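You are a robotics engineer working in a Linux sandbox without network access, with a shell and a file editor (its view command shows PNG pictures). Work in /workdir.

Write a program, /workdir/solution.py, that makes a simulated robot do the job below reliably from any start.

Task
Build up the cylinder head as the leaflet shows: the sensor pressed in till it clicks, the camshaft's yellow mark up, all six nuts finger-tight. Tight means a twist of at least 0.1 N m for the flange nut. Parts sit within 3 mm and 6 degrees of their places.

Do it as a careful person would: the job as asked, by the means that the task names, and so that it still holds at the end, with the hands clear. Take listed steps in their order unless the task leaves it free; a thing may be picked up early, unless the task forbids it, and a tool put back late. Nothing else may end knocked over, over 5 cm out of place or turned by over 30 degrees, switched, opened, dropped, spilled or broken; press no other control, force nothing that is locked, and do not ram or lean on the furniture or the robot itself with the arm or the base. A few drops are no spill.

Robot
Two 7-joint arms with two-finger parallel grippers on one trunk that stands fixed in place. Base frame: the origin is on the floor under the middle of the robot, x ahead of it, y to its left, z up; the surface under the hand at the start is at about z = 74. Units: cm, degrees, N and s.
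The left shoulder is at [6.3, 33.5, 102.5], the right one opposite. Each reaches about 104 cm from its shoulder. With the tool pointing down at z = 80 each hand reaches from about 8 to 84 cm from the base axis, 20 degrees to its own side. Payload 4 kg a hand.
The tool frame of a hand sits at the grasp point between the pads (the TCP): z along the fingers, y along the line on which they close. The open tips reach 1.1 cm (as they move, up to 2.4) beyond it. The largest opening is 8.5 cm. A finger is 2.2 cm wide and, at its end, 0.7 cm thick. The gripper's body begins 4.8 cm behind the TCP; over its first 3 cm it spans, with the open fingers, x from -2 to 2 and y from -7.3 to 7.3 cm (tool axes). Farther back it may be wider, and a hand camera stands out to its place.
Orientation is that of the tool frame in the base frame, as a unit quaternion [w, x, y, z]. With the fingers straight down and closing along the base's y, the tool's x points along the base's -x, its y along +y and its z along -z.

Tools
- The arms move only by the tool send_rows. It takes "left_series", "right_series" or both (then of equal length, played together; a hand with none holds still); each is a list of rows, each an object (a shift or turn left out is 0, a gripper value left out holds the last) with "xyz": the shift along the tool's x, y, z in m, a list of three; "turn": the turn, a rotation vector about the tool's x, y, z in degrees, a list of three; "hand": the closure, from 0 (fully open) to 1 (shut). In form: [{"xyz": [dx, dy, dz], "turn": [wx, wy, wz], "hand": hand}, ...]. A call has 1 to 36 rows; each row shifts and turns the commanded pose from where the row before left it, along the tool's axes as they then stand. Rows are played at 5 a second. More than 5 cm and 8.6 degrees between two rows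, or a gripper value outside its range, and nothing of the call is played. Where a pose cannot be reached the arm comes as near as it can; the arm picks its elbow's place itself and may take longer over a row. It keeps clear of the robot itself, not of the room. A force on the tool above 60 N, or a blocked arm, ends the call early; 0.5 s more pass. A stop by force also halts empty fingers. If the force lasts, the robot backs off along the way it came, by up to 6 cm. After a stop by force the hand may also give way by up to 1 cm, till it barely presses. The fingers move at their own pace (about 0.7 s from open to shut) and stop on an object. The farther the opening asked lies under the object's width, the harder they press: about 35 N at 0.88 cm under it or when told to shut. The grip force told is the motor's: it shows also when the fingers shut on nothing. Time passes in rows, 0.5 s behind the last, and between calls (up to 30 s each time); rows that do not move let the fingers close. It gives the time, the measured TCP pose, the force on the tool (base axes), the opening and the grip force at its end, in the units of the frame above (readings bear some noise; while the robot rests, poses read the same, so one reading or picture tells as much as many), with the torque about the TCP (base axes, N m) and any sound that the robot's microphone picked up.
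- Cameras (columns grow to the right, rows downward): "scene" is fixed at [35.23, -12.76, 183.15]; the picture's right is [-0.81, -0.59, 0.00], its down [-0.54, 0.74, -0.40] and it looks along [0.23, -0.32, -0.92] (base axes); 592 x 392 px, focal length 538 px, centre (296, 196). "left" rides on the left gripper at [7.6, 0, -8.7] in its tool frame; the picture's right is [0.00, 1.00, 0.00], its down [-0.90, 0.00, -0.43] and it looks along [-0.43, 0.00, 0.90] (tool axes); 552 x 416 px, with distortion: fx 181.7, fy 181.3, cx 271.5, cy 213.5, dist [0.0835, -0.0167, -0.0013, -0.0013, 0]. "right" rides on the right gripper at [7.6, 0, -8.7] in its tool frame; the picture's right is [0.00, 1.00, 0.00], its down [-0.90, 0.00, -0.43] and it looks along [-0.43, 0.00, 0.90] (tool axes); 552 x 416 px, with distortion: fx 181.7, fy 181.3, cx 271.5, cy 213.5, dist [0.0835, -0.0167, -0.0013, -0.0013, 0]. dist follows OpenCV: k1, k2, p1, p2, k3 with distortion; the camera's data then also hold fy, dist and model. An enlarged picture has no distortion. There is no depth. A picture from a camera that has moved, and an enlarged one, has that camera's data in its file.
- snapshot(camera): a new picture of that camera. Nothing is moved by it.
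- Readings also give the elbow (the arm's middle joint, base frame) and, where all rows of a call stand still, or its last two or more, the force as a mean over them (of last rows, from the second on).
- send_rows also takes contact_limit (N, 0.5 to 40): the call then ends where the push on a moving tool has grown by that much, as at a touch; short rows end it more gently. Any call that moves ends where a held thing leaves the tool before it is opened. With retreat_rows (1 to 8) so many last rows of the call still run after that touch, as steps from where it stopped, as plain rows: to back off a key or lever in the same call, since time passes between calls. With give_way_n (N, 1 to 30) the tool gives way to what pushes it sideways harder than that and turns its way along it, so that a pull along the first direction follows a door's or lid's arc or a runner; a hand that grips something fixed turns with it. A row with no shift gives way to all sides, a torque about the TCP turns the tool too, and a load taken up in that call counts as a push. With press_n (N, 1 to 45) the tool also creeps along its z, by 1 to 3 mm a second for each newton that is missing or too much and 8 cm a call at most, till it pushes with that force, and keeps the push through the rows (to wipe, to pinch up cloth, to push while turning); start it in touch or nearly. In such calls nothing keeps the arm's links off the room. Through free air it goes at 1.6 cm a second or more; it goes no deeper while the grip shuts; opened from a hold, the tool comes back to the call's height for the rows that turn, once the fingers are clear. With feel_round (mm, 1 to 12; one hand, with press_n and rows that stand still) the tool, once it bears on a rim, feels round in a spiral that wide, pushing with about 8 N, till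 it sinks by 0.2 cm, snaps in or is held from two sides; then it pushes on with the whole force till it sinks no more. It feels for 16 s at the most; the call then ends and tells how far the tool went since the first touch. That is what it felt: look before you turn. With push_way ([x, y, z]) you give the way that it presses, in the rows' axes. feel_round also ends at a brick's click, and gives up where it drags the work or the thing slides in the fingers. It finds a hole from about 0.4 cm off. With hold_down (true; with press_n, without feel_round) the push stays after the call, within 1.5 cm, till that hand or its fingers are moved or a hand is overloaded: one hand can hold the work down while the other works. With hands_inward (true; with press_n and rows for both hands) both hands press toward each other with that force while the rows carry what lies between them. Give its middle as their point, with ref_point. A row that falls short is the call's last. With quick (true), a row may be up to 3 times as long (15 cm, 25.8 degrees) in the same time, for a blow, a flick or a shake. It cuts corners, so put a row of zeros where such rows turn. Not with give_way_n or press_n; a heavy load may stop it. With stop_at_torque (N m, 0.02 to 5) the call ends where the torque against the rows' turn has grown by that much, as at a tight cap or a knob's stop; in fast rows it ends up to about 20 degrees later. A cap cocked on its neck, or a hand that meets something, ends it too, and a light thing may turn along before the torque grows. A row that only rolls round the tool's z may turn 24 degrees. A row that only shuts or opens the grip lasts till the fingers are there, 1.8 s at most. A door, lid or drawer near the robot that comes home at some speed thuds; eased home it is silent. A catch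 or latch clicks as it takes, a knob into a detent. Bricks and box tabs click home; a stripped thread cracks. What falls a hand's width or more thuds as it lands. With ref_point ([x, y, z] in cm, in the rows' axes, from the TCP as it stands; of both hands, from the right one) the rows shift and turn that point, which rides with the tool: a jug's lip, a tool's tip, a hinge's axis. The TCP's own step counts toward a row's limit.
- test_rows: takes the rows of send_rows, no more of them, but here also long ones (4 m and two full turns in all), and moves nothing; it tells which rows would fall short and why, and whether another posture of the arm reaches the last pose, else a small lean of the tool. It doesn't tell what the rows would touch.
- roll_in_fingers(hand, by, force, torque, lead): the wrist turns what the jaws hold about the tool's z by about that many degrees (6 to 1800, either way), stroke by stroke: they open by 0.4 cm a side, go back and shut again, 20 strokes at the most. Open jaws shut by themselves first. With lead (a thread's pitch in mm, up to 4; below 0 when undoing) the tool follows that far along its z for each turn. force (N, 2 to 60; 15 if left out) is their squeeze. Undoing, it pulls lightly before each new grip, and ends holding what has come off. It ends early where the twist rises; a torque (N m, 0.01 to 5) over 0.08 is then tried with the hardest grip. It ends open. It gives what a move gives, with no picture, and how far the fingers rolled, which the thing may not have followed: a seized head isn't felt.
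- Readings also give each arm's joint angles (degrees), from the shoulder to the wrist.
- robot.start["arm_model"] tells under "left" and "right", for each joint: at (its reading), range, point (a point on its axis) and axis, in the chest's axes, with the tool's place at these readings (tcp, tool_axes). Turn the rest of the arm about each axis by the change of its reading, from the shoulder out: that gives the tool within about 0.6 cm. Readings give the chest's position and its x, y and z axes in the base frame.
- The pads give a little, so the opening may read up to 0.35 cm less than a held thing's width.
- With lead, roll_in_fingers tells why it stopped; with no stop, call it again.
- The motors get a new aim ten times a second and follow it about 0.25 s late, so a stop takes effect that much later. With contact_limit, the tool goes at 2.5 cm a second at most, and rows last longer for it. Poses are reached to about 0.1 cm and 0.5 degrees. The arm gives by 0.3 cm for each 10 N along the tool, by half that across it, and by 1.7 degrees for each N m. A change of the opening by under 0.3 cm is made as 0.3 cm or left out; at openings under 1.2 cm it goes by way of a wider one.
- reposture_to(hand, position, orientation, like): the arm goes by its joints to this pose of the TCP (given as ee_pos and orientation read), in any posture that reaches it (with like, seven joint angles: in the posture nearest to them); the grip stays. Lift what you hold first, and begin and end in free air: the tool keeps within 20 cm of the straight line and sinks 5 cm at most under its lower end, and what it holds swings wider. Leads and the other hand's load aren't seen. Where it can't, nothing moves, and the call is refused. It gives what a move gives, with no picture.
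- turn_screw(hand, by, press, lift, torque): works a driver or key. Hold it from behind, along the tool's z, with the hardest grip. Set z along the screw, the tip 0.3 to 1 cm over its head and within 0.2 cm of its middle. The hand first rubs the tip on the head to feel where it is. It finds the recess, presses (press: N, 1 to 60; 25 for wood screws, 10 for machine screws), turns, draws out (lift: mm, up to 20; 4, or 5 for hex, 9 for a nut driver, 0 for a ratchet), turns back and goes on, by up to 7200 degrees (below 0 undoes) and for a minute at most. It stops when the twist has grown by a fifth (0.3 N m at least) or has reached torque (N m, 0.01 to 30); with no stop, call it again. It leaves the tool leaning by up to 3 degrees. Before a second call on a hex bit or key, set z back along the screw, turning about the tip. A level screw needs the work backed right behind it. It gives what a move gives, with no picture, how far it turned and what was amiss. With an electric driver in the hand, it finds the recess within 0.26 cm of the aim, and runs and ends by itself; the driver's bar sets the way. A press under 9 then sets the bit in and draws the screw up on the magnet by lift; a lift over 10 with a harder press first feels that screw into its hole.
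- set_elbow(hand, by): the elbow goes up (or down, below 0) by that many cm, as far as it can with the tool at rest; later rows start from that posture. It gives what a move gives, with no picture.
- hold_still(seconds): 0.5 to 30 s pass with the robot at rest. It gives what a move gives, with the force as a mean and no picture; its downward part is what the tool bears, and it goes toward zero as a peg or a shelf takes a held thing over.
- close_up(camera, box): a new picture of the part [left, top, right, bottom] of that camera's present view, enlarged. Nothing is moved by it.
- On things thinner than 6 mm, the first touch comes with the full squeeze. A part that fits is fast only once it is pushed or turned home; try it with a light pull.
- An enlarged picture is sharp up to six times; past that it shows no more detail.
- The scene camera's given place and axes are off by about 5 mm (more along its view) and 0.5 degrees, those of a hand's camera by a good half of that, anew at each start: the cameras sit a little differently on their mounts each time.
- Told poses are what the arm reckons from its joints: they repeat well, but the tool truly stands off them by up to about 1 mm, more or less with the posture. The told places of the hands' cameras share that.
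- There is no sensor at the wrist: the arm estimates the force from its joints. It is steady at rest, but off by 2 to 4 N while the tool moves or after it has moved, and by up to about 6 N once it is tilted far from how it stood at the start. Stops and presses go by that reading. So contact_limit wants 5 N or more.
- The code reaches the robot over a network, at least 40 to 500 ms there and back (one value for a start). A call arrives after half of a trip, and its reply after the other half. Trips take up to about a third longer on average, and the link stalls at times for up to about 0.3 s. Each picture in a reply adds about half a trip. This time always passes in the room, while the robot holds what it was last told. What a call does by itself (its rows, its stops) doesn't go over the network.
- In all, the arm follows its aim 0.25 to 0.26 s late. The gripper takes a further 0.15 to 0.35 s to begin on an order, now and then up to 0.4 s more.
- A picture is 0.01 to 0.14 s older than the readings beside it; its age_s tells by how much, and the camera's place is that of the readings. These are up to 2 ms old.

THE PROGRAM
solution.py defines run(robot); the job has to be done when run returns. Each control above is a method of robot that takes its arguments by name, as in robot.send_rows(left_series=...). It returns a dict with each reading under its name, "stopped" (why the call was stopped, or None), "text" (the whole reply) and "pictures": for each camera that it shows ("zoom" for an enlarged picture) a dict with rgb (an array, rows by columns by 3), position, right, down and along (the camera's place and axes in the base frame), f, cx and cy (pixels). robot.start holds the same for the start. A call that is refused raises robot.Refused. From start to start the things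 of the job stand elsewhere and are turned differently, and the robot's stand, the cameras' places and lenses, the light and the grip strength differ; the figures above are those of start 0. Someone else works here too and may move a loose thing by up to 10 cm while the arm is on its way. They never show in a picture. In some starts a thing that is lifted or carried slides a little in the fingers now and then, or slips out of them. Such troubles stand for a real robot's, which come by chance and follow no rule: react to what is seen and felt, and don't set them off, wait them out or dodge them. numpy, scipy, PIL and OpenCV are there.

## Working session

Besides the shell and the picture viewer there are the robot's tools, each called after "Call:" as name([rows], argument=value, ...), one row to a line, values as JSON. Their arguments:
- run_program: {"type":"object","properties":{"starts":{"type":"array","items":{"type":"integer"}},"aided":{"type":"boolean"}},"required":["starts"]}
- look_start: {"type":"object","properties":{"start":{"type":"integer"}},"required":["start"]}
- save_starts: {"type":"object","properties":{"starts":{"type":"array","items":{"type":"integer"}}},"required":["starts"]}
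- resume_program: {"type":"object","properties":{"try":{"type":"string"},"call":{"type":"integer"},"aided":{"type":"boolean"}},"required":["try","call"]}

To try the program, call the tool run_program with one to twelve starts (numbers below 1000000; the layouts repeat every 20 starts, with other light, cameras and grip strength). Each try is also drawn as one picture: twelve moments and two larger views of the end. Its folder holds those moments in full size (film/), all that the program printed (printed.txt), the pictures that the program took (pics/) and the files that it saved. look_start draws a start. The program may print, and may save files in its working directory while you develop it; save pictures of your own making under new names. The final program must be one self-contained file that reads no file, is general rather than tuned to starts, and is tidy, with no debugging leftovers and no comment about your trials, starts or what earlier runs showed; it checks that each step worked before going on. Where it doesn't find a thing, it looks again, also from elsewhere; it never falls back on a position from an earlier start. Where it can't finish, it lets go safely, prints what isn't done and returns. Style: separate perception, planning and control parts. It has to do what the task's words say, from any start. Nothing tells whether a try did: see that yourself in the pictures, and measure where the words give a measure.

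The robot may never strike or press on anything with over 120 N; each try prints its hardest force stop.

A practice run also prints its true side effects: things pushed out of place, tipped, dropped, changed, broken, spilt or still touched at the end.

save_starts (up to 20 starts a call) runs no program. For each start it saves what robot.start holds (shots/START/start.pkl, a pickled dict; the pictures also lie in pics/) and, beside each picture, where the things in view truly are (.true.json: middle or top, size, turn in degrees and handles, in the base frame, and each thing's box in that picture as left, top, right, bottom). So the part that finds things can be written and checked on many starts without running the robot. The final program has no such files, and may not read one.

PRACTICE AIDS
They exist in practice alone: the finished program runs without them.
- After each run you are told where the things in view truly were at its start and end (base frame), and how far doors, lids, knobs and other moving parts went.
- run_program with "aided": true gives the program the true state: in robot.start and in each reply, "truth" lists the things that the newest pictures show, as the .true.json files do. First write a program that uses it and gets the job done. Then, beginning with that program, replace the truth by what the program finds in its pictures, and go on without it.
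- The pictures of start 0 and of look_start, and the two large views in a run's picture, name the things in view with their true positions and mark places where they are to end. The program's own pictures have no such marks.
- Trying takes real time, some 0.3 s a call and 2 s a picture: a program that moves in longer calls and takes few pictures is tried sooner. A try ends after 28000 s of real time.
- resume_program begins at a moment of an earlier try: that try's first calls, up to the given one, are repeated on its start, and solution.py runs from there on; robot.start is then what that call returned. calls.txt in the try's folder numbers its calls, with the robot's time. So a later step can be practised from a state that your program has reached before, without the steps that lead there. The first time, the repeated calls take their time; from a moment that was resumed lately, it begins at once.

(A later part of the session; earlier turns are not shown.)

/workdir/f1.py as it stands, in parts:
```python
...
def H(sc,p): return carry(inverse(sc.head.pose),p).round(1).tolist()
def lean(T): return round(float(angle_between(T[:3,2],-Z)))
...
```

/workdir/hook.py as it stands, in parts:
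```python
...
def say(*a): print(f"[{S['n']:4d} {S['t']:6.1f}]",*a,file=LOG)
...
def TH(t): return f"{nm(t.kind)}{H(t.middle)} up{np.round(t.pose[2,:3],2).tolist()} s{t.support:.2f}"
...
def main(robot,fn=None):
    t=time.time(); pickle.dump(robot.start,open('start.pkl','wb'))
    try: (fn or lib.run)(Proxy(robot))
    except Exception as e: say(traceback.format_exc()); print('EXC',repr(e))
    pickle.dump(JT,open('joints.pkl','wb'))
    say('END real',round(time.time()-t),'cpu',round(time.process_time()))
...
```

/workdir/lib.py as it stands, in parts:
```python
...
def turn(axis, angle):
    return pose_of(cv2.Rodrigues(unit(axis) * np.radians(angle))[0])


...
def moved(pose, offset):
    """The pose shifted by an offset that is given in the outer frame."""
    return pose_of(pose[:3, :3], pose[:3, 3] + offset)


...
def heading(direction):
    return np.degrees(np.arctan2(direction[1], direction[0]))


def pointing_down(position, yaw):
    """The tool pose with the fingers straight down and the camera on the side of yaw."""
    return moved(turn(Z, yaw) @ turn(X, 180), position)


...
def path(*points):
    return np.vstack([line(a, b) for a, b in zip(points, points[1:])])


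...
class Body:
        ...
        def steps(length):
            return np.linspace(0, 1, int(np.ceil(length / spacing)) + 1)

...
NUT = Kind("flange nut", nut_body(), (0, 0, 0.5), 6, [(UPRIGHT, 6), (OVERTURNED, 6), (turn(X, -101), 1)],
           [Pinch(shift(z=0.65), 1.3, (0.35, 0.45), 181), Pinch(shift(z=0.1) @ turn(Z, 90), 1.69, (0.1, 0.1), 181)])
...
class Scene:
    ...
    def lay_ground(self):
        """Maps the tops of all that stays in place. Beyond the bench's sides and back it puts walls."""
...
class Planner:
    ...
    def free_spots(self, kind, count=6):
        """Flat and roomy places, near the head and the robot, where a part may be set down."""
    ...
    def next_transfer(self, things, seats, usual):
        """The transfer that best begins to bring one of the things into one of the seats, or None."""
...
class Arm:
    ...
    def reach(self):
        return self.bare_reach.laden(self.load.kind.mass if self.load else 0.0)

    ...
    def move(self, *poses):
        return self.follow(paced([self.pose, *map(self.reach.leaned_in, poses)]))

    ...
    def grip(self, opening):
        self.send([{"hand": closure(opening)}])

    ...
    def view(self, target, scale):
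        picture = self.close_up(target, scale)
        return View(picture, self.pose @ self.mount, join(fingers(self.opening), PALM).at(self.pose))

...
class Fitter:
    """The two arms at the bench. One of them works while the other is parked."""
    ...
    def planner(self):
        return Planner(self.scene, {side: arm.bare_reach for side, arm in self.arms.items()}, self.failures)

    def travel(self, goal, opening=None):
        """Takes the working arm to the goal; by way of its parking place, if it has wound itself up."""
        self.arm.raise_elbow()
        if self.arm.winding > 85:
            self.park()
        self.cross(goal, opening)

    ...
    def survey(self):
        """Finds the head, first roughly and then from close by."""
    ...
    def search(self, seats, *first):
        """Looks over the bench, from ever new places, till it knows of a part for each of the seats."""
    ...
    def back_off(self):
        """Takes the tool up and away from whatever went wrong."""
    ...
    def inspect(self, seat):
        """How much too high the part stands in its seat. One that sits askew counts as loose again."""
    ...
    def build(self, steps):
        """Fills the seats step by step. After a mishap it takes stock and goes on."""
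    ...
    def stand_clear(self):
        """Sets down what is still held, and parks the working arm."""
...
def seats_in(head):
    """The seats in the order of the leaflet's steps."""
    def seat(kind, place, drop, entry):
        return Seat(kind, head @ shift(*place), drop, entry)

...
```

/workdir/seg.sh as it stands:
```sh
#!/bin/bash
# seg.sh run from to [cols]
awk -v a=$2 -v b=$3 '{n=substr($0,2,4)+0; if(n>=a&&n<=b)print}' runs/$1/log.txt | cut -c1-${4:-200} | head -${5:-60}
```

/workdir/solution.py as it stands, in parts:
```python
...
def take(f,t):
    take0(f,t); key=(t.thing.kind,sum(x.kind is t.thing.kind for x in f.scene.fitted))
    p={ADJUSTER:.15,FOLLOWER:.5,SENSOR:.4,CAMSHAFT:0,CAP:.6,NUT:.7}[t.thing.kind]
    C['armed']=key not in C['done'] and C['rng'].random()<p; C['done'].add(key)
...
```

```bash
cd /workdir && cat > nuts.py <<'E'
"""dev: nuts are tumbled onto the bench, then set on the studs (not tightened)"""
import sys; sys.path.insert(0,'/workdir'); import hook
from hook import *
lib.MOST_VAIN_SEARCHES=1
def secure(f,seat): f.inspect(seat); seat.fast=True
Fitter.secure=secure
def go(robot):
    f=Fitter(robot); f.survey(); steps=[list(s) for s in seats_in(f.scene.head.pose)]; rng=np.random.default_rng(int(abs(f.scene.head.pose[1,3])*1000))
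    f.search([s for st in steps for s in st]); f.scene.lay_ground()
    for nut in [t for t in f.scene.loose if t.kind is NUT][:5]:
        try:
            t=f.planner().next_transfer([nut],steps[5],f.arm.side); f.take(t); a=f.arm
            spots=[p for p in f.planner().free_spots(NUT) if np.linalg.norm((p-a.reach.shoulder)[:2])<70]; p=spots[rng.integers(len(spots))]
            pose=pointing_down(p+9*Z,heading(p-a.reach.shoulder))@turn(Y,rng.uniform(55,75))
            f.travel(pose); a.load=None; a.grip(3); say('CHAOS',H(a.pose[:3,3]),lean(a.pose)); a.move(moved(a.pose,6*Z))
        except Trouble: f.back_off()
    try: f.build(steps[5:])
    except Trouble as e: say('GAVEUP',e,[TH(t) for t in f.scene.loose if t.kind is NUT])
    f.stand_clear()
def run(robot): hook.main(robot,go)
E
cp nuts.py solution.py
```

```text
(no output)
```

Call:
run_program(starts=[3,6,10,13], aided=true)

```text
start 3: the program ran to its end; ended at 511 s after 247 calls; force stops 0; side effects: none; picture: runs/031_start3/film.png
truly, at the start (base frame, cm): lash adjuster middle [74.5, 32.8, 75.8], turned 91.0 degrees; roller follower middle [81.9, 24.2, 74.9], turned -144.0 degrees; lash adjuster middle [75.2, 13.8, 74.6], turned 91.0 degrees; roller follower middle [58.1, 18.6, 74.9], turned 91.0 degrees; lash adjuster middle [66.9, 19.3, 74.6], turned 179.0 degrees; roller follower middle [52.2, 30.8, 74.9], turned -134.0 degrees; lash adjuster middle [83.2, 15.0, 75.8], turned 33.0 degrees; roller follower middle [80.0, 2.8, 74.9], turned -66.0 degrees; camshaft middle [71.2, -22.1, 78.1], turned -180.0 degrees; bearing cap middle [82.5, -4.5, 74.9], turned 150.0 degrees; bearing cap middle [69.2, -39.1, 74.9], turned -133.0 degrees; bearing cap middle [61.6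, -33.5, 74.9], turned -141.0 degrees; flange nut middle [72.7, -33.0, 74.6], turned -131.0 degrees; flange nut middle [60.4, -50.9, 74.6], turned -72.0 degrees; flange nut middle [72.5, -28.4, 74.6], turned 113.0 degrees; flange nut middle [54.1, -31.7, 74.6], turned -160.0 degrees
truly, at the end (base frame, cm): lash adjuster middle [74.5, 32.8, 75.8], turned 91.0 degrees; roller follower middle [81.9, 24.2, 74.9], turned -144.0 degrees; lash adjuster middle [75.2, 13.8, 74.6], turned 91.0 degrees; roller follower middle [58.1, 18.6, 74.9], turned 91.0 degrees; lash adjuster middle [66.9, 19.3, 74.6], turned 179.0 degrees; roller follower middle [52.2, 30.8, 74.9], turned -134.0 degrees; lash adjuster middle [83.2, 15.0, 75.8], turned 33.0 degrees; roller follower middle [80.0, 2.8, 74.9], turned -66.0 degrees; camshaft middle [71.2, -22.1, 78.1], turned -180.0 degrees; bearing cap middle [82.5, -4.5, 74.9], turned 150.0 degrees; bearing cap middle [69.2, -39.1, 74.9], turned -133.0 degrees; bearing cap middle [61.6, -33.5, 74.9], turned -141.0 degrees; flange nut middle [68.4, 12.0, 88.4], turned 138.0 degrees; flange nut middle [68.4, -9.0, 88.4], turned -45.0 degrees; flange nut middle [63.6, 1.5, 88.4], turned -150.0 degrees; flange nut middle [63.6, 12.0, 88.4], turned 135.0 degrees

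start 6: the program ran to its end; ended at 702 s after 310 calls; force stops 0; side effects: none; picture: runs/031_start6/film.png
truly, at the start (base frame, cm): lash adjuster middle [61.1, 30.6, 76.7], turned -9.0 degrees; roller follower middle [53.0, 19.0, 74.9], turned 32.0 degrees; lash adjuster middle [52.8, 11.3, 75.8], turned 10.0 degrees; roller follower middle [54.0, 48.4, 75.4], turned 5.0 degrees; lash adjuster middle [76.3, 43.0, 75.8], turned -56.0 degrees; roller follower middle [63.9, 24.8, 74.7], turned 91.0 degrees; lash adjuster middle [55.6, 8.2, 75.8], turned 116.0 degrees; roller follower middle [82.4, 26.7, 74.9], turned -63.0 degrees; camshaft middle [68.1, -14.6, 78.1], turned -177.0 degrees; bearing cap middle [78.5, -0.2, 74.9], turned 158.0 degrees; bearing cap middle [77.3, -22.8, 74.9], turned -67.0 degrees; bearing cap middle [63.0, -25.5, 74.9], turned -68.0 degrees; flange nut middle [50.8, -7.1, 74.6], turned -39.0 degrees; flange nut middle [66.5, -34.8, 74.6], turned 102.0 degrees; flange nut middle [70.7, -25.5, 74.6], turned -109.0 degrees; flange nut middle [52.7, -40.6, 74.6], turned 111.0 degrees
truly, at the end (base frame, cm): lash adjuster middle [61.1, 30.6, 76.7], turned -9.0 degrees; roller follower middle [53.0, 19.0, 74.9], turned 32.0 degrees; lash adjuster middle [52.8, 11.3, 75.8], turned 10.0 degrees; roller follower middle [54.0, 48.4, 75.4], turned 5.0 degrees; roller follower middle [63.9, 24.8, 74.7], turned 91.0 degrees; lash adjuster middle [55.6, 8.2, 75.8], turned 116.0 degrees; roller follower middle [82.4, 26.7, 74.9], turned -63.0 degrees; camshaft middle [68.1, -14.6, 78.1], turned -177.0 degrees; bearing cap middle [78.5, -0.2, 74.9], turned 158.0 degrees; bearing cap middle [77.3, -22.8,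 74.9], turned -67.0 degrees; bearing cap middle [63.0, -25.5, 74.9], turned -68.0 degrees; flange nut middle [63.6, 17.0, 88.4], turned -102.0 degrees; flange nut middle [68.4, 17.0, 88.4], turned -119.0 degrees; flange nut middle [68.4, 6.5, 88.4], turned -150.0 degrees; flange nut middle [63.6, -4.0, 88.4], turned 150.0 degrees; flange nut middle [63.6, 6.5, 88.4], turned 30.0 degrees

start 10: the program ran to its end; ended at 573 s after 298 calls; force stops 1, the hardest at 88 N; side effects: ch nut5 on the floor; picture: runs/031_start10/film.png
truly, at the start (base frame, cm): lash adjuster middle [77.8, -5.8, 75.8], turned 122.0 degrees; roller follower middle [64.2, -15.0, 75.8], turned 73.0 degrees; lash adjuster middle [48.0, -26.0, 75.8], turned -6.0 degrees; roller follower middle [72.3, -48.0, 74.9], turned -180.0 degrees; lash adjuster middle [51.4, -56.1, 75.8], turned 97.0 degrees; roller follower middle [87.4, -31.6, 74.9], turned 79.0 degrees; lash adjuster middle [81.9, -23.4, 75.8], turned -166.0 degrees; roller follower middle [63.2, -45.2, 74.9], turned 151.0 degrees; camshaft middle [36.0, -59.0, 78.1], turned 122.0 degrees; bearing cap middle [38.9, -37.0, 74.9], turned -45.0 degrees; bearing cap middle [56.9, -59.8, 74.9], turned -91.0 degrees; bearing cap middle [28.1, -73.9, 74.9], turned 148.0 degrees; flange nut middle [15.9, -59.9, 74.6], turned 138.0 degrees; flange nut middle [14.9, -73.0, 74.6], turned -132.0 degrees; flange nut middle [32.9, -42.1, 74.6], turned -170.0 degrees; flange nut middle [28.4, -85.7, 74.6], turned 144.0 degrees
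truly, at the end (base frame, cm): lash adjuster middle [77.8, -5.8, 75.8], turned 122.0 degrees; roller follower middle [64.2, -15.0, 75.8], turned 73.0 degrees; lash adjuster middle [48.0, -26.0, 75.8], turned -6.0 degrees; roller follower middle [72.3, -48.0, 74.9], turned -180.0 degrees; lash adjuster middle [51.4, -56.1, 75.8], turned 97.0 degrees; roller follower middle [87.4, -31.6, 74.9], turned 79.0 degrees; lash adjuster middle [81.9, -23.4, 75.8], turned -166.0 degrees; roller follower middle [63.2, -45.2, 74.9], turned 151.0 degrees; camshaft middle [36.0, -59.0, 78.1], turned 122.0 degrees; bearing cap middle [38.9, -37.0, 74.9], turned -45.0 degrees; bearing cap middle [56.9, -59.8, 74.9], turned -91.0 degrees; bearing cap middle [28.2, -74.0, 74.9], turned 147.0 degrees; flange nut middle [53.0, -43.8, 88.4], turned 105.0 degrees; flange nut middle [42.1, -47.8, 88.4], turned 166.0 degrees; flange nut middle [49.6, -40.4, 88.4], turned -136.0 degrees; flange nut middle [57.0, -32.9, 88.4], turned -120.0 degrees

start 13: the program ran to its end; ended at 446 s after 222 calls; force stops 0; side effects: none; picture: runs/031_start13/film.png
truly, at the start (base frame, cm): lash adjuster middle [86.1, 29.9, 75.8], turned -126.0 degrees; roller follower middle [65.6, 17.2, 75.7], turned -81.0 degrees; lash adjuster middle [77.0, 17.4, 75.8], turned 133.0 degrees; roller follower middle [54.0, 6.1, 74.9], turned -178.0 degrees; lash adjuster middle [59.1, 46.6, 75.8], turned -12.0 degrees; roller follower middle [56.9, 7.8, 74.7], turned -179.0 degrees; lash adjuster middle [57.8, 43.1, 75.8], turned -107.0 degrees; roller follower middle [79.0, 0.0, 74.9], turned 140.0 degrees; camshaft middle [71.0, -21.3, 78.1], turned 175.0 degrees; bearing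 cap middle [69.4, -38.3, 74.9], turned 20.0 degrees; bearing cap middle [84.2, -33.1, 74.9], turned -39.0 degrees; bearing cap middle [62.7, -44.1, 74.9], turned 126.0 degrees; flange nut middle [52.8, -2.9, 74.6], turned -159.0 degrees; flange nut middle [54.2, -20.5, 74.6], turned 36.0 degrees; flange nut middle [64.7, -32.5, 74.6], turned 164.0 degrees; flange nut middle [53.6, -40.0, 74.6], turned 16.0 degrees
truly, at the end (base frame, cm): lash adjuster middle [86.1, 29.9, 75.8], turned -126.0 degrees; roller follower middle [65.6, 17.2, 75.7], turned -81.0 degrees; lash adjuster middle [77.0, 17.4, 75.8], turned 133.0 degrees; roller follower middle [54.0, 6.1, 74.9], turned -178.0 degrees; lash adjuster middle [59.1, 46.6, 75.8], turned -12.0 degrees; roller follower middle [56.9, 7.8, 74.7], turned -179.0 degrees; lash adjuster middle [57.8, 43.1, 75.8], turned -107.0 degrees; roller follower middle [79.0, 0.0, 74.9], turned 140.0 degrees; camshaft middle [71.0, -21.3, 78.1], turned 175.0 degrees; bearing cap middle [69.4, -38.3, 74.9], turned 20.0 degrees; bearing cap middle [84.2, -33.1, 74.9], turned -39.0 degrees; bearing cap middle [62.7, -44.1, 74.9], turned 126.0 degrees; flange nut middle [63.6, 1.5, 88.4], turned 150.0 degrees; flange nut middle [68.4, -9.0, 88.4], turned 15.0 degrees; flange nut middle [68.4, 12.0, 88.4], turned 105.0 degrees; flange nut middle [63.6, -9.0, 88.4], turned 30.0 degrees
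```

```bash
cd /workdir && for s in 3 6 10 13; do echo == $s; awk '/SURVEY/{n++} n>=2' runs/031_start$s/log.txt | grep -E "TAKE|TROUBLE|SHOVE|HAUL|INHEAD|GAVEUP|END|Traceback|SLID|PUT nut stop" | cut -c1-175 | head -40; done; grep -n -B8 -A4 "force" runs/031_start10/log.txt | cut -c1-200 | head -50
```

```text
== 3
[ 100  202.0] TAKE r nut[20.18, -13.57, 0.5] up[0.0, -0.0, 1.0] s0.92 cost 1.1 w 1.3 lean 0 0 hold [0.0, 0.0, 2.9] -> [-0.0, -2.4, 13.8]
[ 116  227.8] TAKE r nut[31.79, 13.96, 0.5] up[-0.0, -0.0, 1.0] s0.86 cost 1.14 w 1.3 lean 7 8 hold [-0.08, -0.0, 2.94] -> [0.0, 2.4, 13.8]
[ 132  253.9] TAKE r nut[16.78, -8.46, 0.5] up[0.0, 0.0, 1.0] s0.92 cost 1.4 w 1.3 lean 0 0 hold [0.5, 0.0, 2.9] -> [10.5, 2.4, 13.8]
[ 148  284.3] TAKE r nut[31.65, 0.13, 0.74] up[0.0, -0.97, -0.22] s0.83 cost 8.52 w 1.7 lean 5 4 hold [-0.1, -0.0, 1.9] -> [39.69, -9.6, 0.87]
[ 160  309.3]   PUT nut stop [39.69, -9.6, 0.87]
[ 163  322.5] TAKE l nut[39.13, -9.63, 0.83] up[-0.0, -0.96, -0.28] s0.85 cost 4.63 w 1.7 lean 47 60 hold [-0.41, 0.0, 2.02] -> [-10.5, -2.4, 13.8]
[ 172  338.9]   inhand SLID s 0.85 [-0.03, -0.01, 0.0, -0.01, -6.08, -0.12] true-fit [-0.11, 0.06, 0.03] tilt 4
[ 183  369.1] TAKE l nut[-10.62, -11.06, 0.6] up[-0.0, 0.0, -1.0] s0.78 cost 10.37 w 1.7 lean 45 34 hold [0.43, 0.0, 2.04] -> [38.77, -9.84, 1.39]
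[ 195  395.7]   PUT nut stop [38.77, -9.84, 0.87]
[ 198  406.8] TAKE r nut[39.06, -9.62, 0.76] up[0.0, -0.98, -0.21] s0.78 cost 4.84 w 1.7 lean 42 60 hold [0.41, 0.0, 2.15] -> [10.5, -2.4, 13.8]
[ 215  440.5] TAKE r nut[-6.58, -12.32, 0.6] up[-0.0, -0.0, -1.0] s0.78 cost 10.55 w 1.7 lean 30 49 hold [0.05, 0.0, 2.02] -> [28.77, -11.84, 1.27]
[ 228  470.3]   PUT nut stop [28.77, -11.84, 0.87]
[ 230  477.1] TAKE r nut[29.05, -11.78, 0.75] up[-0.0, -0.98, -0.21] s0.79 cost 4.93 w 1.7 lean 42 60 hold [0.41, 0.0, 2.15] -> [-10.5, 2.4, 13.8]
[ 247  510.7] END real 457 cpu 79
== 6
[ 142  314.8] TAKE r nut[37.38, 3.79, 0.5] up[-0.0, 0.0, 1.0] s0.85 cost 1.1 w 1.3 lean 0 0 hold [0.0, 0.0, 2.9] -> [10.5, -2.4, 13.8]
[ 159  345.2] TAKE r nut[31.99, 4.69, 0.5] up[-0.0, -0.0, 1.0] s0.79 cost 1.14 w 1.3 lean 7 8 hold [-0.08, -0.0, 2.94] -> [0.0, -2.4, 13.8]
[ 166  358.7] TROUBLE cross stopped in row 6 (right hand): the held thing left the tool; the commanded pose is now the measured one
[ 174  371.7] TAKE r nut[40.84, 10.47, 0.5] up[-0.0, 0.0, 1.0] s0.83 cost 1.15 w 1.3 lean 7 8 hold [-0.08, -0.0, 2.94] -> [0.0, -2.4, 13.8]
[ 190  400.5] TAKE r nut[25.45, 3.1, 0.5] up[-0.0, 0.0, 1.0] s0.90 cost 1.52 w 1.3 lean 15 15 hold [-0.17, -0.0, 3.13] -> [-0.0, 2.4, 13.8]
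[ 206  429.9] TAKE r nut[-2.31, -8.03, 0.5] up[-0.0, -0.0, 1.0] s0.76 cost 6.05 w 1.3 lean 15 15 hold [0.67, 0.0, 3.13] -> [10.5, 2.4, 13.8]
[ 215  452.6]   inhand SLID s 0.9 [0.13, 0.0, -0.0, -0.49, 10.24, -0.19] 
[ 225  473.6] TAKE r nut[26.17, 8.07, 0.74] up[0.0, -0.98, -0.18] s0.81 cost 8.5 w 1.7 lean 5 4 hold [0.1, 0.0, 1.89] -> [37.84, 1.23, 0.87]
[ 237  501.1]   PUT nut stop [37.84, 1.23, 0.87]
[ 240  512.6] TAKE l nut[37.48, 0.65, 0.76] up[0.02, -0.96, -0.26] s0.72 cost 4.9 w 1.7 lean 45 60 hold [-0.41, -0.0, 2.15] -> [-10.5, -2.4, 13.8]
[ 248  529.1]   inhand SLID s 0.77 [0.04, -0.01, 0.08, -0.23, -5.17, -0.02] 
[ 261  570.7] TAKE l nut[37.18, 7.13, 0.6] up[-0.0, 0.0, -1.0] s0.77 cost 10.61 w 1.7 lean 45 34 hold [0.07, 0.0, 2.18] -> [-29.69, -8.4, 1.86]
[ 266  586.3] TROUBLE grasp the fingers did not close on the flange nut
[ 276  616.6] TAKE r nut[37.57, 7.87, 0.6] up[0.0, 0.0, -1.0] s0.61 cost 10.17 w 1.7 lean 30 49 hold [0.05, 0.0, 2.02] -> [40.09, -8.4, 1.27]
[ 288  646.0]   PUT nut stop [40.09, -8.4, 0.87]
[ 291  657.6] TAKE l nut[39.85, -8.72, 0.84] up[-0.02, -0.96, -0.29] s0.78 cost 4.73 w 1.7 lean 47 60 hold [-0.41, 0.0, 2.02] -> [-10.5, 2.4, 13.8]
[ 310  701.4] END real 621 cpu 105
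== 10
[ 148  229.3]   PUT nut stop [2.0, 12.8, 0.0]
[ 152  236.7] TAKE r nut[46.92, 14.56, 0.5] up[-0.0, 0.0, 1.0] s0.96 cost 1.1 w 1.3 lean 0 0 hold [0.0, -0.0, 2.9] -> [-10.5, -2.4, 13.8]
[ 168  263.8] TAKE r nut[-5.28, 24.85, 0.5] up[0.0, 0.0, 1.0] s0.84 cost 2.92 w 1.3 lean 15 15 hold [0.83, 0.0, 3.27] -> [0.0, 2.4, 13.8]
[ 186  302.8] TAKE l nut[-0.34, -10.43, 0.73] up[0.0, -0.98, -0.21] s0.27 cost 7.25 w 1.7 lean 42 60 hold [-0.41, 0.0, 2.15] -> [-0.0, -2.4, 13.8]
[ 206  360.9] TAKE r nut[47.55, 0.02, 0.87] up[-0.0, -0.97, -0.26] s0.75 cost 8.75 w 1.7 lean 7 4 hold [0.1, 0.0, 1.9] -> [-14.75, -11.65, 0.87]
[ 218  386.0]   PUT nut stop [-14.75, -11.65, 0.87]
[ 221  397.9] TAKE l nut[-14.26, -12.17, 0.76] up[-0.0, -0.98, -0.22] s0.72 cost 5.17 w 1.7 lean 43 60 hold [0.41, 0.0, 1.98] -> [10.5, -2.4, 13.8]
[ 284  513.9]   INHEAD nut[-11.0, -4.75, 7.5] up[0.0, 0.0, 1.0] s0.00 0
[ 284  513.9]   INHEAD nut[-0.4, 2.27, 15.4] up[-0.12, -0.07, 0.99] s0.41 135
[ 284  513.9]   INHEAD nut[8.63, 4.52, 9.06] up[0.07, -0.09, -0.99] s0.82 73
[ 286  526.9]   INHEAD nut[11.1, 4.0, 7.0] up[0.41, -0.9, -0.12] s0.60 143
[ 286  526.9] SHOVE r nut[39.15, 4.22, 0.6] up[0.0, 0.0, -1.0] s0.86 from [42.45, 3.68, 3.05] lean 30 [-4.99, -2.07, 0.0]
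[ 293  563.8] TROUBLE choose no further flange nut is to be seen
[ 296  567.5] GAVEUP no further flange nut is to be seen []
[ 298  572.8] END real 536 cpu 116
== 13
[  81  155.9] TAKE r nut[30.78, 7.07, 0.5] up[-0.0, -0.0, 1.0] s0.94 cost 1.1 w 1.3 lean 0 0 hold [0.0, -0.0, 2.9] -> [-0.0, -2.4, 13.8]
[  97  182.3] TAKE r nut[29.17, 3.5, 0.5] up[-0.0, -0.0, 1.0] s0.92 cost 1.1 w 1.3 lean 0 0 hold [0.0, 0.0, 2.9] -> [10.5, 2.4, 13.8]
[ 113  207.8] TAKE r nut[41.49, -12.38, 0.5] up[-0.0, -0.0, 1.0] s0.89 cost 1.1 w 1.3 lean 0 0 hold [0.0, -0.0, 2.9] -> [10.5, -2.4, 13.8]
[ 129  232.8] TAKE r nut[8.17, -9.23, 0.5] up[0.0, 0.0, 1.0] s0.94 cost 1.93 w 1.3 lean 8 8 hold [0.92, 0.0, 2.94] -> [-0.0, 2.4, 13.8]
[ 147  273.1] TAKE l nut[-17.24, -6.99, 0.6] up[-0.0, 0.0, -1.0] s0.60 cost 11.93 w 1.7 lean 30 49 hold [-0.45, -0.0, 2.02] -> [-24.38, -5.85, 2.5]
[ 159  298.7]   PUT nut stop [-24.38, -5.85, 1.72]
[ 162  308.2] TAKE l nut[-24.58, -5.65, 1.62] up[-0.02, -0.98, -0.21] s0.76 cost 4.79 w 1.7 lean 42 60 hold [0.41, 0.0, 2.15] -> [-10.5, 2.4, 13.8]
[ 178  345.3] TAKE l nut[-18.32, -8.9, 0.6] up[0.0, -0.0, -1.0] s0.68 cost 11.38 w 1.7 lean 45 34 hold [0.43, 0.0, 2.04] -> [28.15, -12.02, 1.39]
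[ 190  372.4]   PUT nut stop [28.15, -12.02, 0.87]
[ 194  388.5] TAKE r nut[28.03, -11.44, 0.47] up[0.02, -0.98, -0.19] s0.47 cost 9.59 w 1.7 lean 41 60 hold [0.41, 0.0, 2.29] -> [-10.5, -2.4, 13.8]
[ 196  398.8] TROUBLE grasp the flange nut is not where it was
[ 206  412.5] TAKE r nut[28.14, -11.77, 0.72] up[0.0, -0.97, -0.22] s0.80 cost 4.83 w 1.7 lean 43 60 hold [0.41, 0.0, 2.15] -> [-10.5, -2.4, 13.8]
[ 222  445.9] END real 397 cpu 71
35-[  73  104.5]    . send_rows r 19  [34.6, -5.18, 11.49] F [-0.1, 1.1, 0.9] w 1.27  {'right hand out of reach, approached as far as the arm can': 'row 2 (row 2: joint 4 at its end (1 is at the shoul
36-[  74  105.5]    . send_rows r 19  [34.6, -5.18, 11.49] F [-0.2, 1.1, 0.9] w 1.27  {'right hand out of reach, approached as far as the arm can': 'row 2 (row 2: joint 4 at its end (1 is at the shoul
37-[  74  105.5] TROUBLE cross the arm did not get where it was sent
38-[  76  108.1]   backed off [34.52, -5.15, 15.49] load True
39-[  76  108.1] TAKE r nut[37.55, -12.58, 0.5] up[-0.0, 0.0, 1.0] s0.88 cost 1.17 w 1.3 lean 8 8 hold [0.08, 0.0, 2.94] -> [-10.5, -2.4, 13.8]
40-[  77  112.5]    . send_rows r 11  [37.59, -12.32, 5.93] F [-0.3, -0.4, 0.5] w 3.33  {'heard': 'thud'}
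41-[  78  112.5]   lying [-0.05, -0.02, -0.0, -0.0, 0.0, -0.26] s 0.87 158
42-[  82  118.9]   held w 1.27 F [0.0, -0.7, 0.2] M [0.1, 0.15, -0.05]
43:[  83  123.6]    . send_rows r 21  [2.22, 12.69, 11.77] F [-1.1, 0.7, 1.5] w 1.27 stopped in row 21 (right hand): the force on the tool passed 
44:[  83  123.6] TROUBLE cross stopped in row 21 (right hand): the force on the tool passed its limit at 88 N (the readings are from after the stop); the commanded pose is now the measured one
45-[  85  126.2]   backed off [2.18, 12.71, 15.85] load True
46-[  85  126.2] TAKE r nut[33.41, -12.91, 0.5] up[-0.0, 0.0, 1.0] s0.92 cost 1.21 w 1.3 lean 8 8 hold [0.08, -0.0, 2.94] -> [-10.5, -2.4, 13.8]
47-[  86  131.4]    . send_rows r 20  [33.5, -12.7, 5.83] F [-0.3, -0.4, 0.4] w 3.33  {'heard': 'thud'}
48-[  87  131.4]   lying [-0.08, -0.03, 0.0, 0.0, 0.0, -1.13] s 0.88 158
--
83-[ 150  231.9]   looked nut[2.0, 12.8, 0.5] up[-0.0, -0.0, 1.0] s0.00 => []
84-[ 152  236.7]   looked nut[47.09, 14.58, 0.5] up[-0.0, -0.0, 1.0] s0.38 => ['nut[46.92, 14.56, 0.5] up[-0.0, 0.0, 1.0] s0.96']
85-[ 152  236.7] TAKE r nut[46.92, 14.56, 0.5] up[-0.0, 0.0, 1.0] s0.96 cost 1.1 w 1.3 lean 0 0 hold [0.0, -0.0, 2.9] -> [-10.5, -2.4, 13.8]
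86-[ 154  241.0]   lying [0.02, 0.02, -0.0, -0.0, 0.0, -0.61] s 0.93 160
87-[ 158  247.0]   held w 1.27 F [-1.6, -1.4, -0.1] M [0.19, -0.15, -0.19]
88-[ 160  251.2]   inhand  s 0.95 [-0.04, -0.0, -0.0, -0.31, -0.01, -0.01] true-fit [0.1, -0.26, -0.01] tilt 0
89-[ 160  251.2]   head s 0.86 551 [0.03, 0.07, 0.01, 0.01, -0.01, 0.07]
90-[ 160  251.2]   offset r [0.0, 0.01, 0.04]
91:[ 162  254.2]    . send_rows r 6 {'contact_limit': 6.0} [-10.59, -2.41, 16.76] F [-1.6, -0.1, -1.2] w 1.27 stopped in row 5 (right hand): the force on the tool changed 
92-[ 162  254.2]   lower True [-0.09, -0.03, 0.08]
93-[ 164  256.5]   PUT nut seat [-10.5, -2.4, 13.8]
94-[ 166  259.7]   head s 0.84 1306 [0.05, 0.07, 0.05, 0.01, -0.01, 0.03]
95-[ 166  259.7]   offset r [-0.04, -0.06, -0.01]
96-[ 166  259.7]   seated s 0.85 [-0.02, -0.05, -0.04, 0.27, 0.32, 0.83]
97-[ 168  263.8]   looked nut[-5.28, 24.85, 0.5] up[0.0, 0.0, 1.0] s0.84 => ['nut[-5.28, 24.85, 0.5] up[0.0, 0.0, 1.0] s0.84']
98-[ 168  263.8] TAKE r nut[-5.28, 24.85, 0.5] up[0.0, 0.0, 1.0] s0.84 cost 2.92 w 1.3 lean 15 15 hold [0.83, 0.0, 3.27] -> [0.0, 2.4, 13.8]
99-[ 170  267.5]   lying [-0.03, -0.03, -0.0, -0.0, -0.0, 0.86] s 0.78 138
100-[ 174  273.5]   held w 1.27 F [0.3, -1.1, -0.6] M [0.08, -0.12, -0.15]
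101-[ 176  276.2]   inhand  s 0.89 [-0.02, -0.0, -0.01, 0.3, -0.0, 0.44] true-fit [0.11, -0.05, -0.06] tilt 1
102-[ 176  276.2]   head s 0.88 710 [-0.05, -0.05, -0.03, 0.0, -0.0, -0.03]
103-[ 176  276.2]   offset r [0.01, -0.01, 0.02]
104:[ 178  279.1]    . send_rows r 6 {'contact_limit': 6.0} [0.82, 1.05, 17.29] F [-0.7, 0.3, 0.9] w 1.27 stopped in row 4 (right hand): the force on the tool changed 
105-[ 179  286.1]    . send_rows r 8 {'press_n': 10, 'feel_round': 3} [0.71, 0.9, 16.84] F [-0.1, -0.4, 1.1] w 1.27 stopped in row 8 (right hand): it sank and bears again, or i {'the right tool went s
106-[ 179  286.1]   lower True [-0.09, -0.07, 0.06]
107-[ 181  288.5]   PUT nut seat [-0.0, 2.4, 13.8]
108-[ 183  292.0]   head s 0.87 1313 [-0.01, -0.01, -0.0, 0.02, -0.02, 0.02]
--
111-[ 186  302.8]   looked nut[-0.34, -10.43, 0.73] up[0.0, -0.98, -0.21] s0.27 => ['nut[-0.34, -10.43, 0.73] up[0.0, -0.98, -0.21] s0.27']
112-[ 186  302.8] TAKE l nut[-0.34, -10.43, 0.73] up[0.0, -0.98, -0.21] s0.27 cost 7.25 w 1.7 lean 42 60 hold [-0.41, 0.0, 2.15] -> [-0.0, -2.4, 13.8]
113-[ 188  307.4]   lying [-0.25, -0.11, 0.0, -0.0, -0.56, -0.12] s 0.81 109
114-[ 192  313.7]   held w 1.73 F [0.4, 0.1, 0.6] M [0.18, -0.14, 0.0]
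115-[ 194  318.9]   inhand  s 0.81 [0.0, -0.02, -0.03, -0.67, -0.01, 1.01] true-fit [0.04, -0.06, -0.0] tilt 2
116-[ 194  318.9]   head s 0.45 308 [-0.0, 0.02, -0.02, 0.0, 0.01, -0.05]
117-[ 194  318.9]   head s 0.53 310 [-0.07, 0.07, -0.02, 0.0, 0.01, 0.06]
118-[ 194  318.9]   offset l [0.07, -0.07, 0.02]
```

```bash
cd /workdir && ./seg.sh 031_start10 230 298 220 40; cat c11.py; export OMP_NUM_THREADS=1; python3 f1.py 031_start10 286 nut
```

```text
[ 230  414.6]   inhand  s 0.88 [0.0, -0.0, -0.0, -0.15, 0.0, -0.19] true-fit [-0.08, -0.17, -0.23] tilt 1
[ 230  414.6]   head s 0.79 339 [0.03, -0.06, 0.01, 0.0, -0.0, -0.01]
[ 230  414.6]   offset l [0.19, 0.01, -0.01]
[ 232  417.7]    . send_rows l 6 {'contact_limit': 6.0} [8.67, -3.39, 14.4] F [-2.1, 2.0, 2.0] w 1.73 stopped in row 5 (left hand): the force on the tool changed  
[ 232  417.7]   lower True [-0.01, -0.01, -0.03]
[ 234  420.2]   PUT nut seat [10.5, -2.4, 13.8]
[ 235  423.0]    . set_elbow l 0 {'hand': 'left', 'by': 25} [8.75, -3.39, 18.42] F [-1.6, 2.2, 0.8] w 2.4  {'left hand out of reach, approached as far as the arm can': 'row 1'}
[ 237  425.1]   head s 0.77 770 [-0.0, -0.02, 0.01, 0.0, -0.0, 0.04]
[ 237  425.1]   offset l [0.19, 0.03, -0.02]
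[ 237  425.1]   seated s 0.83 [0.0, -0.01, 0.0, -0.73, -0.98, 1.2]
[ 239  439.9]    . reposture l 0 {'hand': 'left', 'position': [20.3, 61.2, 111.71], 'orientation': [-0.002, 0.853, 0.522, 0.001], 'like': [np.float64(-63.03791718502656), 0, 0, 94.7, 0, 86.3, 0]} [-51.34, -94.96, 37.76] 
[ 241  442.8]   looked nut[39.12, 4.24, 0.6] up[0.0, 0.0, -1.0] s0.71 => ['cap[38.81, 6.05, 1.0] up[-0.0, 0.0, 1.0] s0.86', 'nut[39.12, 4.24, 0.6] up[0.0, 0.0, -1.0] s0.71']
[ 243  449.1]   looked nut[-50.83, 39.51, 0.5] up[-0.0, -0.0, 1.0] s0.24 => ['nut[-50.83, 39.51, 0.5] up[-0.0, -0.0, 1.0] s0.24']
[ 246  452.5]   swept [-37.74, 26.98] 1
[ 248  456.1]   swept [-5.12, 6.77] 0
[ 251  459.4]   swept [-39.12, 6.77] 1
[ 254  464.1]   swept [30.88, 6.77] 1
[ 256  468.6]   swept [-22.12, 18.77] 0
[ 259  471.9]   swept [11.88, 18.77] 1
[ 261  475.8]   swept [-22.12, -4.23] 0
[ 263  478.9]   swept [11.88, -4.23] 0
[ 265  482.2]   swept [-5.12, 20.77] 0
[ 267  485.3]   swept [-5.12, -6.23] 0
[ 270  489.0]   swept [-39.12, 24.77] 1
[ 273  493.9]   swept [30.88, 24.77] 1
[ 275  499.4]   swept [-57.12, 4.77] 0
[ 278  505.1]   swept [48.88, 4.77] 1
[ 280  510.0]   head s 0.88 590 [-0.02, -0.01, -0.01, -0.01, -0.0, 0.07]
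[ 280  510.0]   offset r [0.04, 0.01, 0.03]
[ 282  512.0]   head s 0.85 695 [-0.01, -0.03, -0.03, -0.0, -0.0, 0.01]
[ 282  512.0]   offset r [0.05, 0.04, 0.06]
[ 284  513.9]   head s 0.88 815 [0.01, -0.02, -0.01, -0.01, -0.0, -0.04]
[ 284  513.9]   offset r [0.04, 0.05, 0.06]
[ 284  513.9]   INHEAD nut[-11.0, -4.75, 7.5] up[0.0, 0.0, 1.0] s0.00 0
[ 284  513.9]   INHEAD nut[-0.4, 2.27, 15.4] up[-0.12, -0.07, 0.99] s0.41 135
[ 284  513.9]   INHEAD nut[8.63, 4.52, 9.06] up[0.07, -0.09, -0.99] s0.82 73
[ 286  526.9]   head s 0.89 639 [-0.01, -0.03, -0.0, 0.0, -0.0, -0.01]
[ 286  526.9]   offset r [0.05, 0.08, 0.07]
[ 286  526.9]   INHEAD nut[11.1, 4.0, 7.0] up[0.41, -0.9, -0.12] s0.60 143
[ 286  526.9]   searched 14 lacks ['nut'] ['follower[-33.01, 18.35, 0.65] up[-0.0, -0.0, 1.0] s0.77']
from dv import *
run=sys.argv[1]; ims=[]
for n in map(int,sys.argv[2:]):
    e=views(run,n,n)[0]; v=V(e); sc=scene_of(e['scene']); B=[t.body for t in sc.things() if t.kind not in(HEAD,LEAFLET)]
    if e['load']: B.append(thing(e['load']).body.at(e['pose']))
    im=over(v,B,1,[HEAD.body.at(sc.head.pose)],r=.5); cv2.putText(im,str(n),(5,20),0,.7,(255,255,0),2); ims.append(im)
while len(ims)%3: ims.append(ims[0]*0)
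Image.fromarray(np.vstack([np.hstack(ims[i:i+3]) for i in range(0,len(ims),3)])).save('v/m.png')
thing
   [39.1, 4.2, 0.6] [ 0.  0. -1.] taking inf NONE
```

```bash
cd /workdir && ./seg.sh 031_start10 286 298 220 40 | tail -12; export OMP_NUM_THREADS=1; ls runs/031_start10/views | tail -4; python3 c11.py 031_start10 241 243 284 286 293
```

```text
[ 286  526.9]   head s 0.89 639 [-0.01, -0.03, -0.0, 0.0, -0.0, -0.01]
[ 286  526.9]   offset r [0.05, 0.08, 0.07]
[ 286  526.9]   INHEAD nut[11.1, 4.0, 7.0] up[0.41, -0.9, -0.12] s0.60 143
[ 286  526.9]   searched 14 lacks ['nut'] ['follower[-33.01, 18.35, 0.65] up[-0.0, -0.0, 1.0] s0.77']
[ 286  526.9] SHOVE r nut[39.15, 4.22, 0.6] up[0.0, 0.0, -1.0] s0.86 from [42.45, 3.68, 3.05] lean 30 [-4.99, -2.07, 0.0]
[ 291  553.9]   shoved nut[34.51, 2.28, 0.6] up[0.0, 0.0, -1.0] s0.86
[ 293  563.8]   looked nut[34.51, 2.28, 0.6] up[0.0, 0.0, -1.0] s0.00 => []
[ 293  563.8] TROUBLE choose no further flange nut is to be seen
[ 296  567.5]   backed off [34.19, 1.87, 13.84] load False
[ 296  567.5] GAVEUP no further flange nut is to be seen []
[ 298  572.8]    . reposture r 0 {'hand': 'right', 'position': [19.92, -60.95, 111.41], 'orientation': [-0.001, 0.851, -0.525, 0.0], 'like': [np.float64(-63.68594585754927), 0, 0, 95.3, 0, 85.9, 0]} [35.27, -8.85, 37.41]
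[ 298  572.8] END real 536 cpu 116
0282.pkl
0284.pkl
0286.pkl
0293.pkl
```

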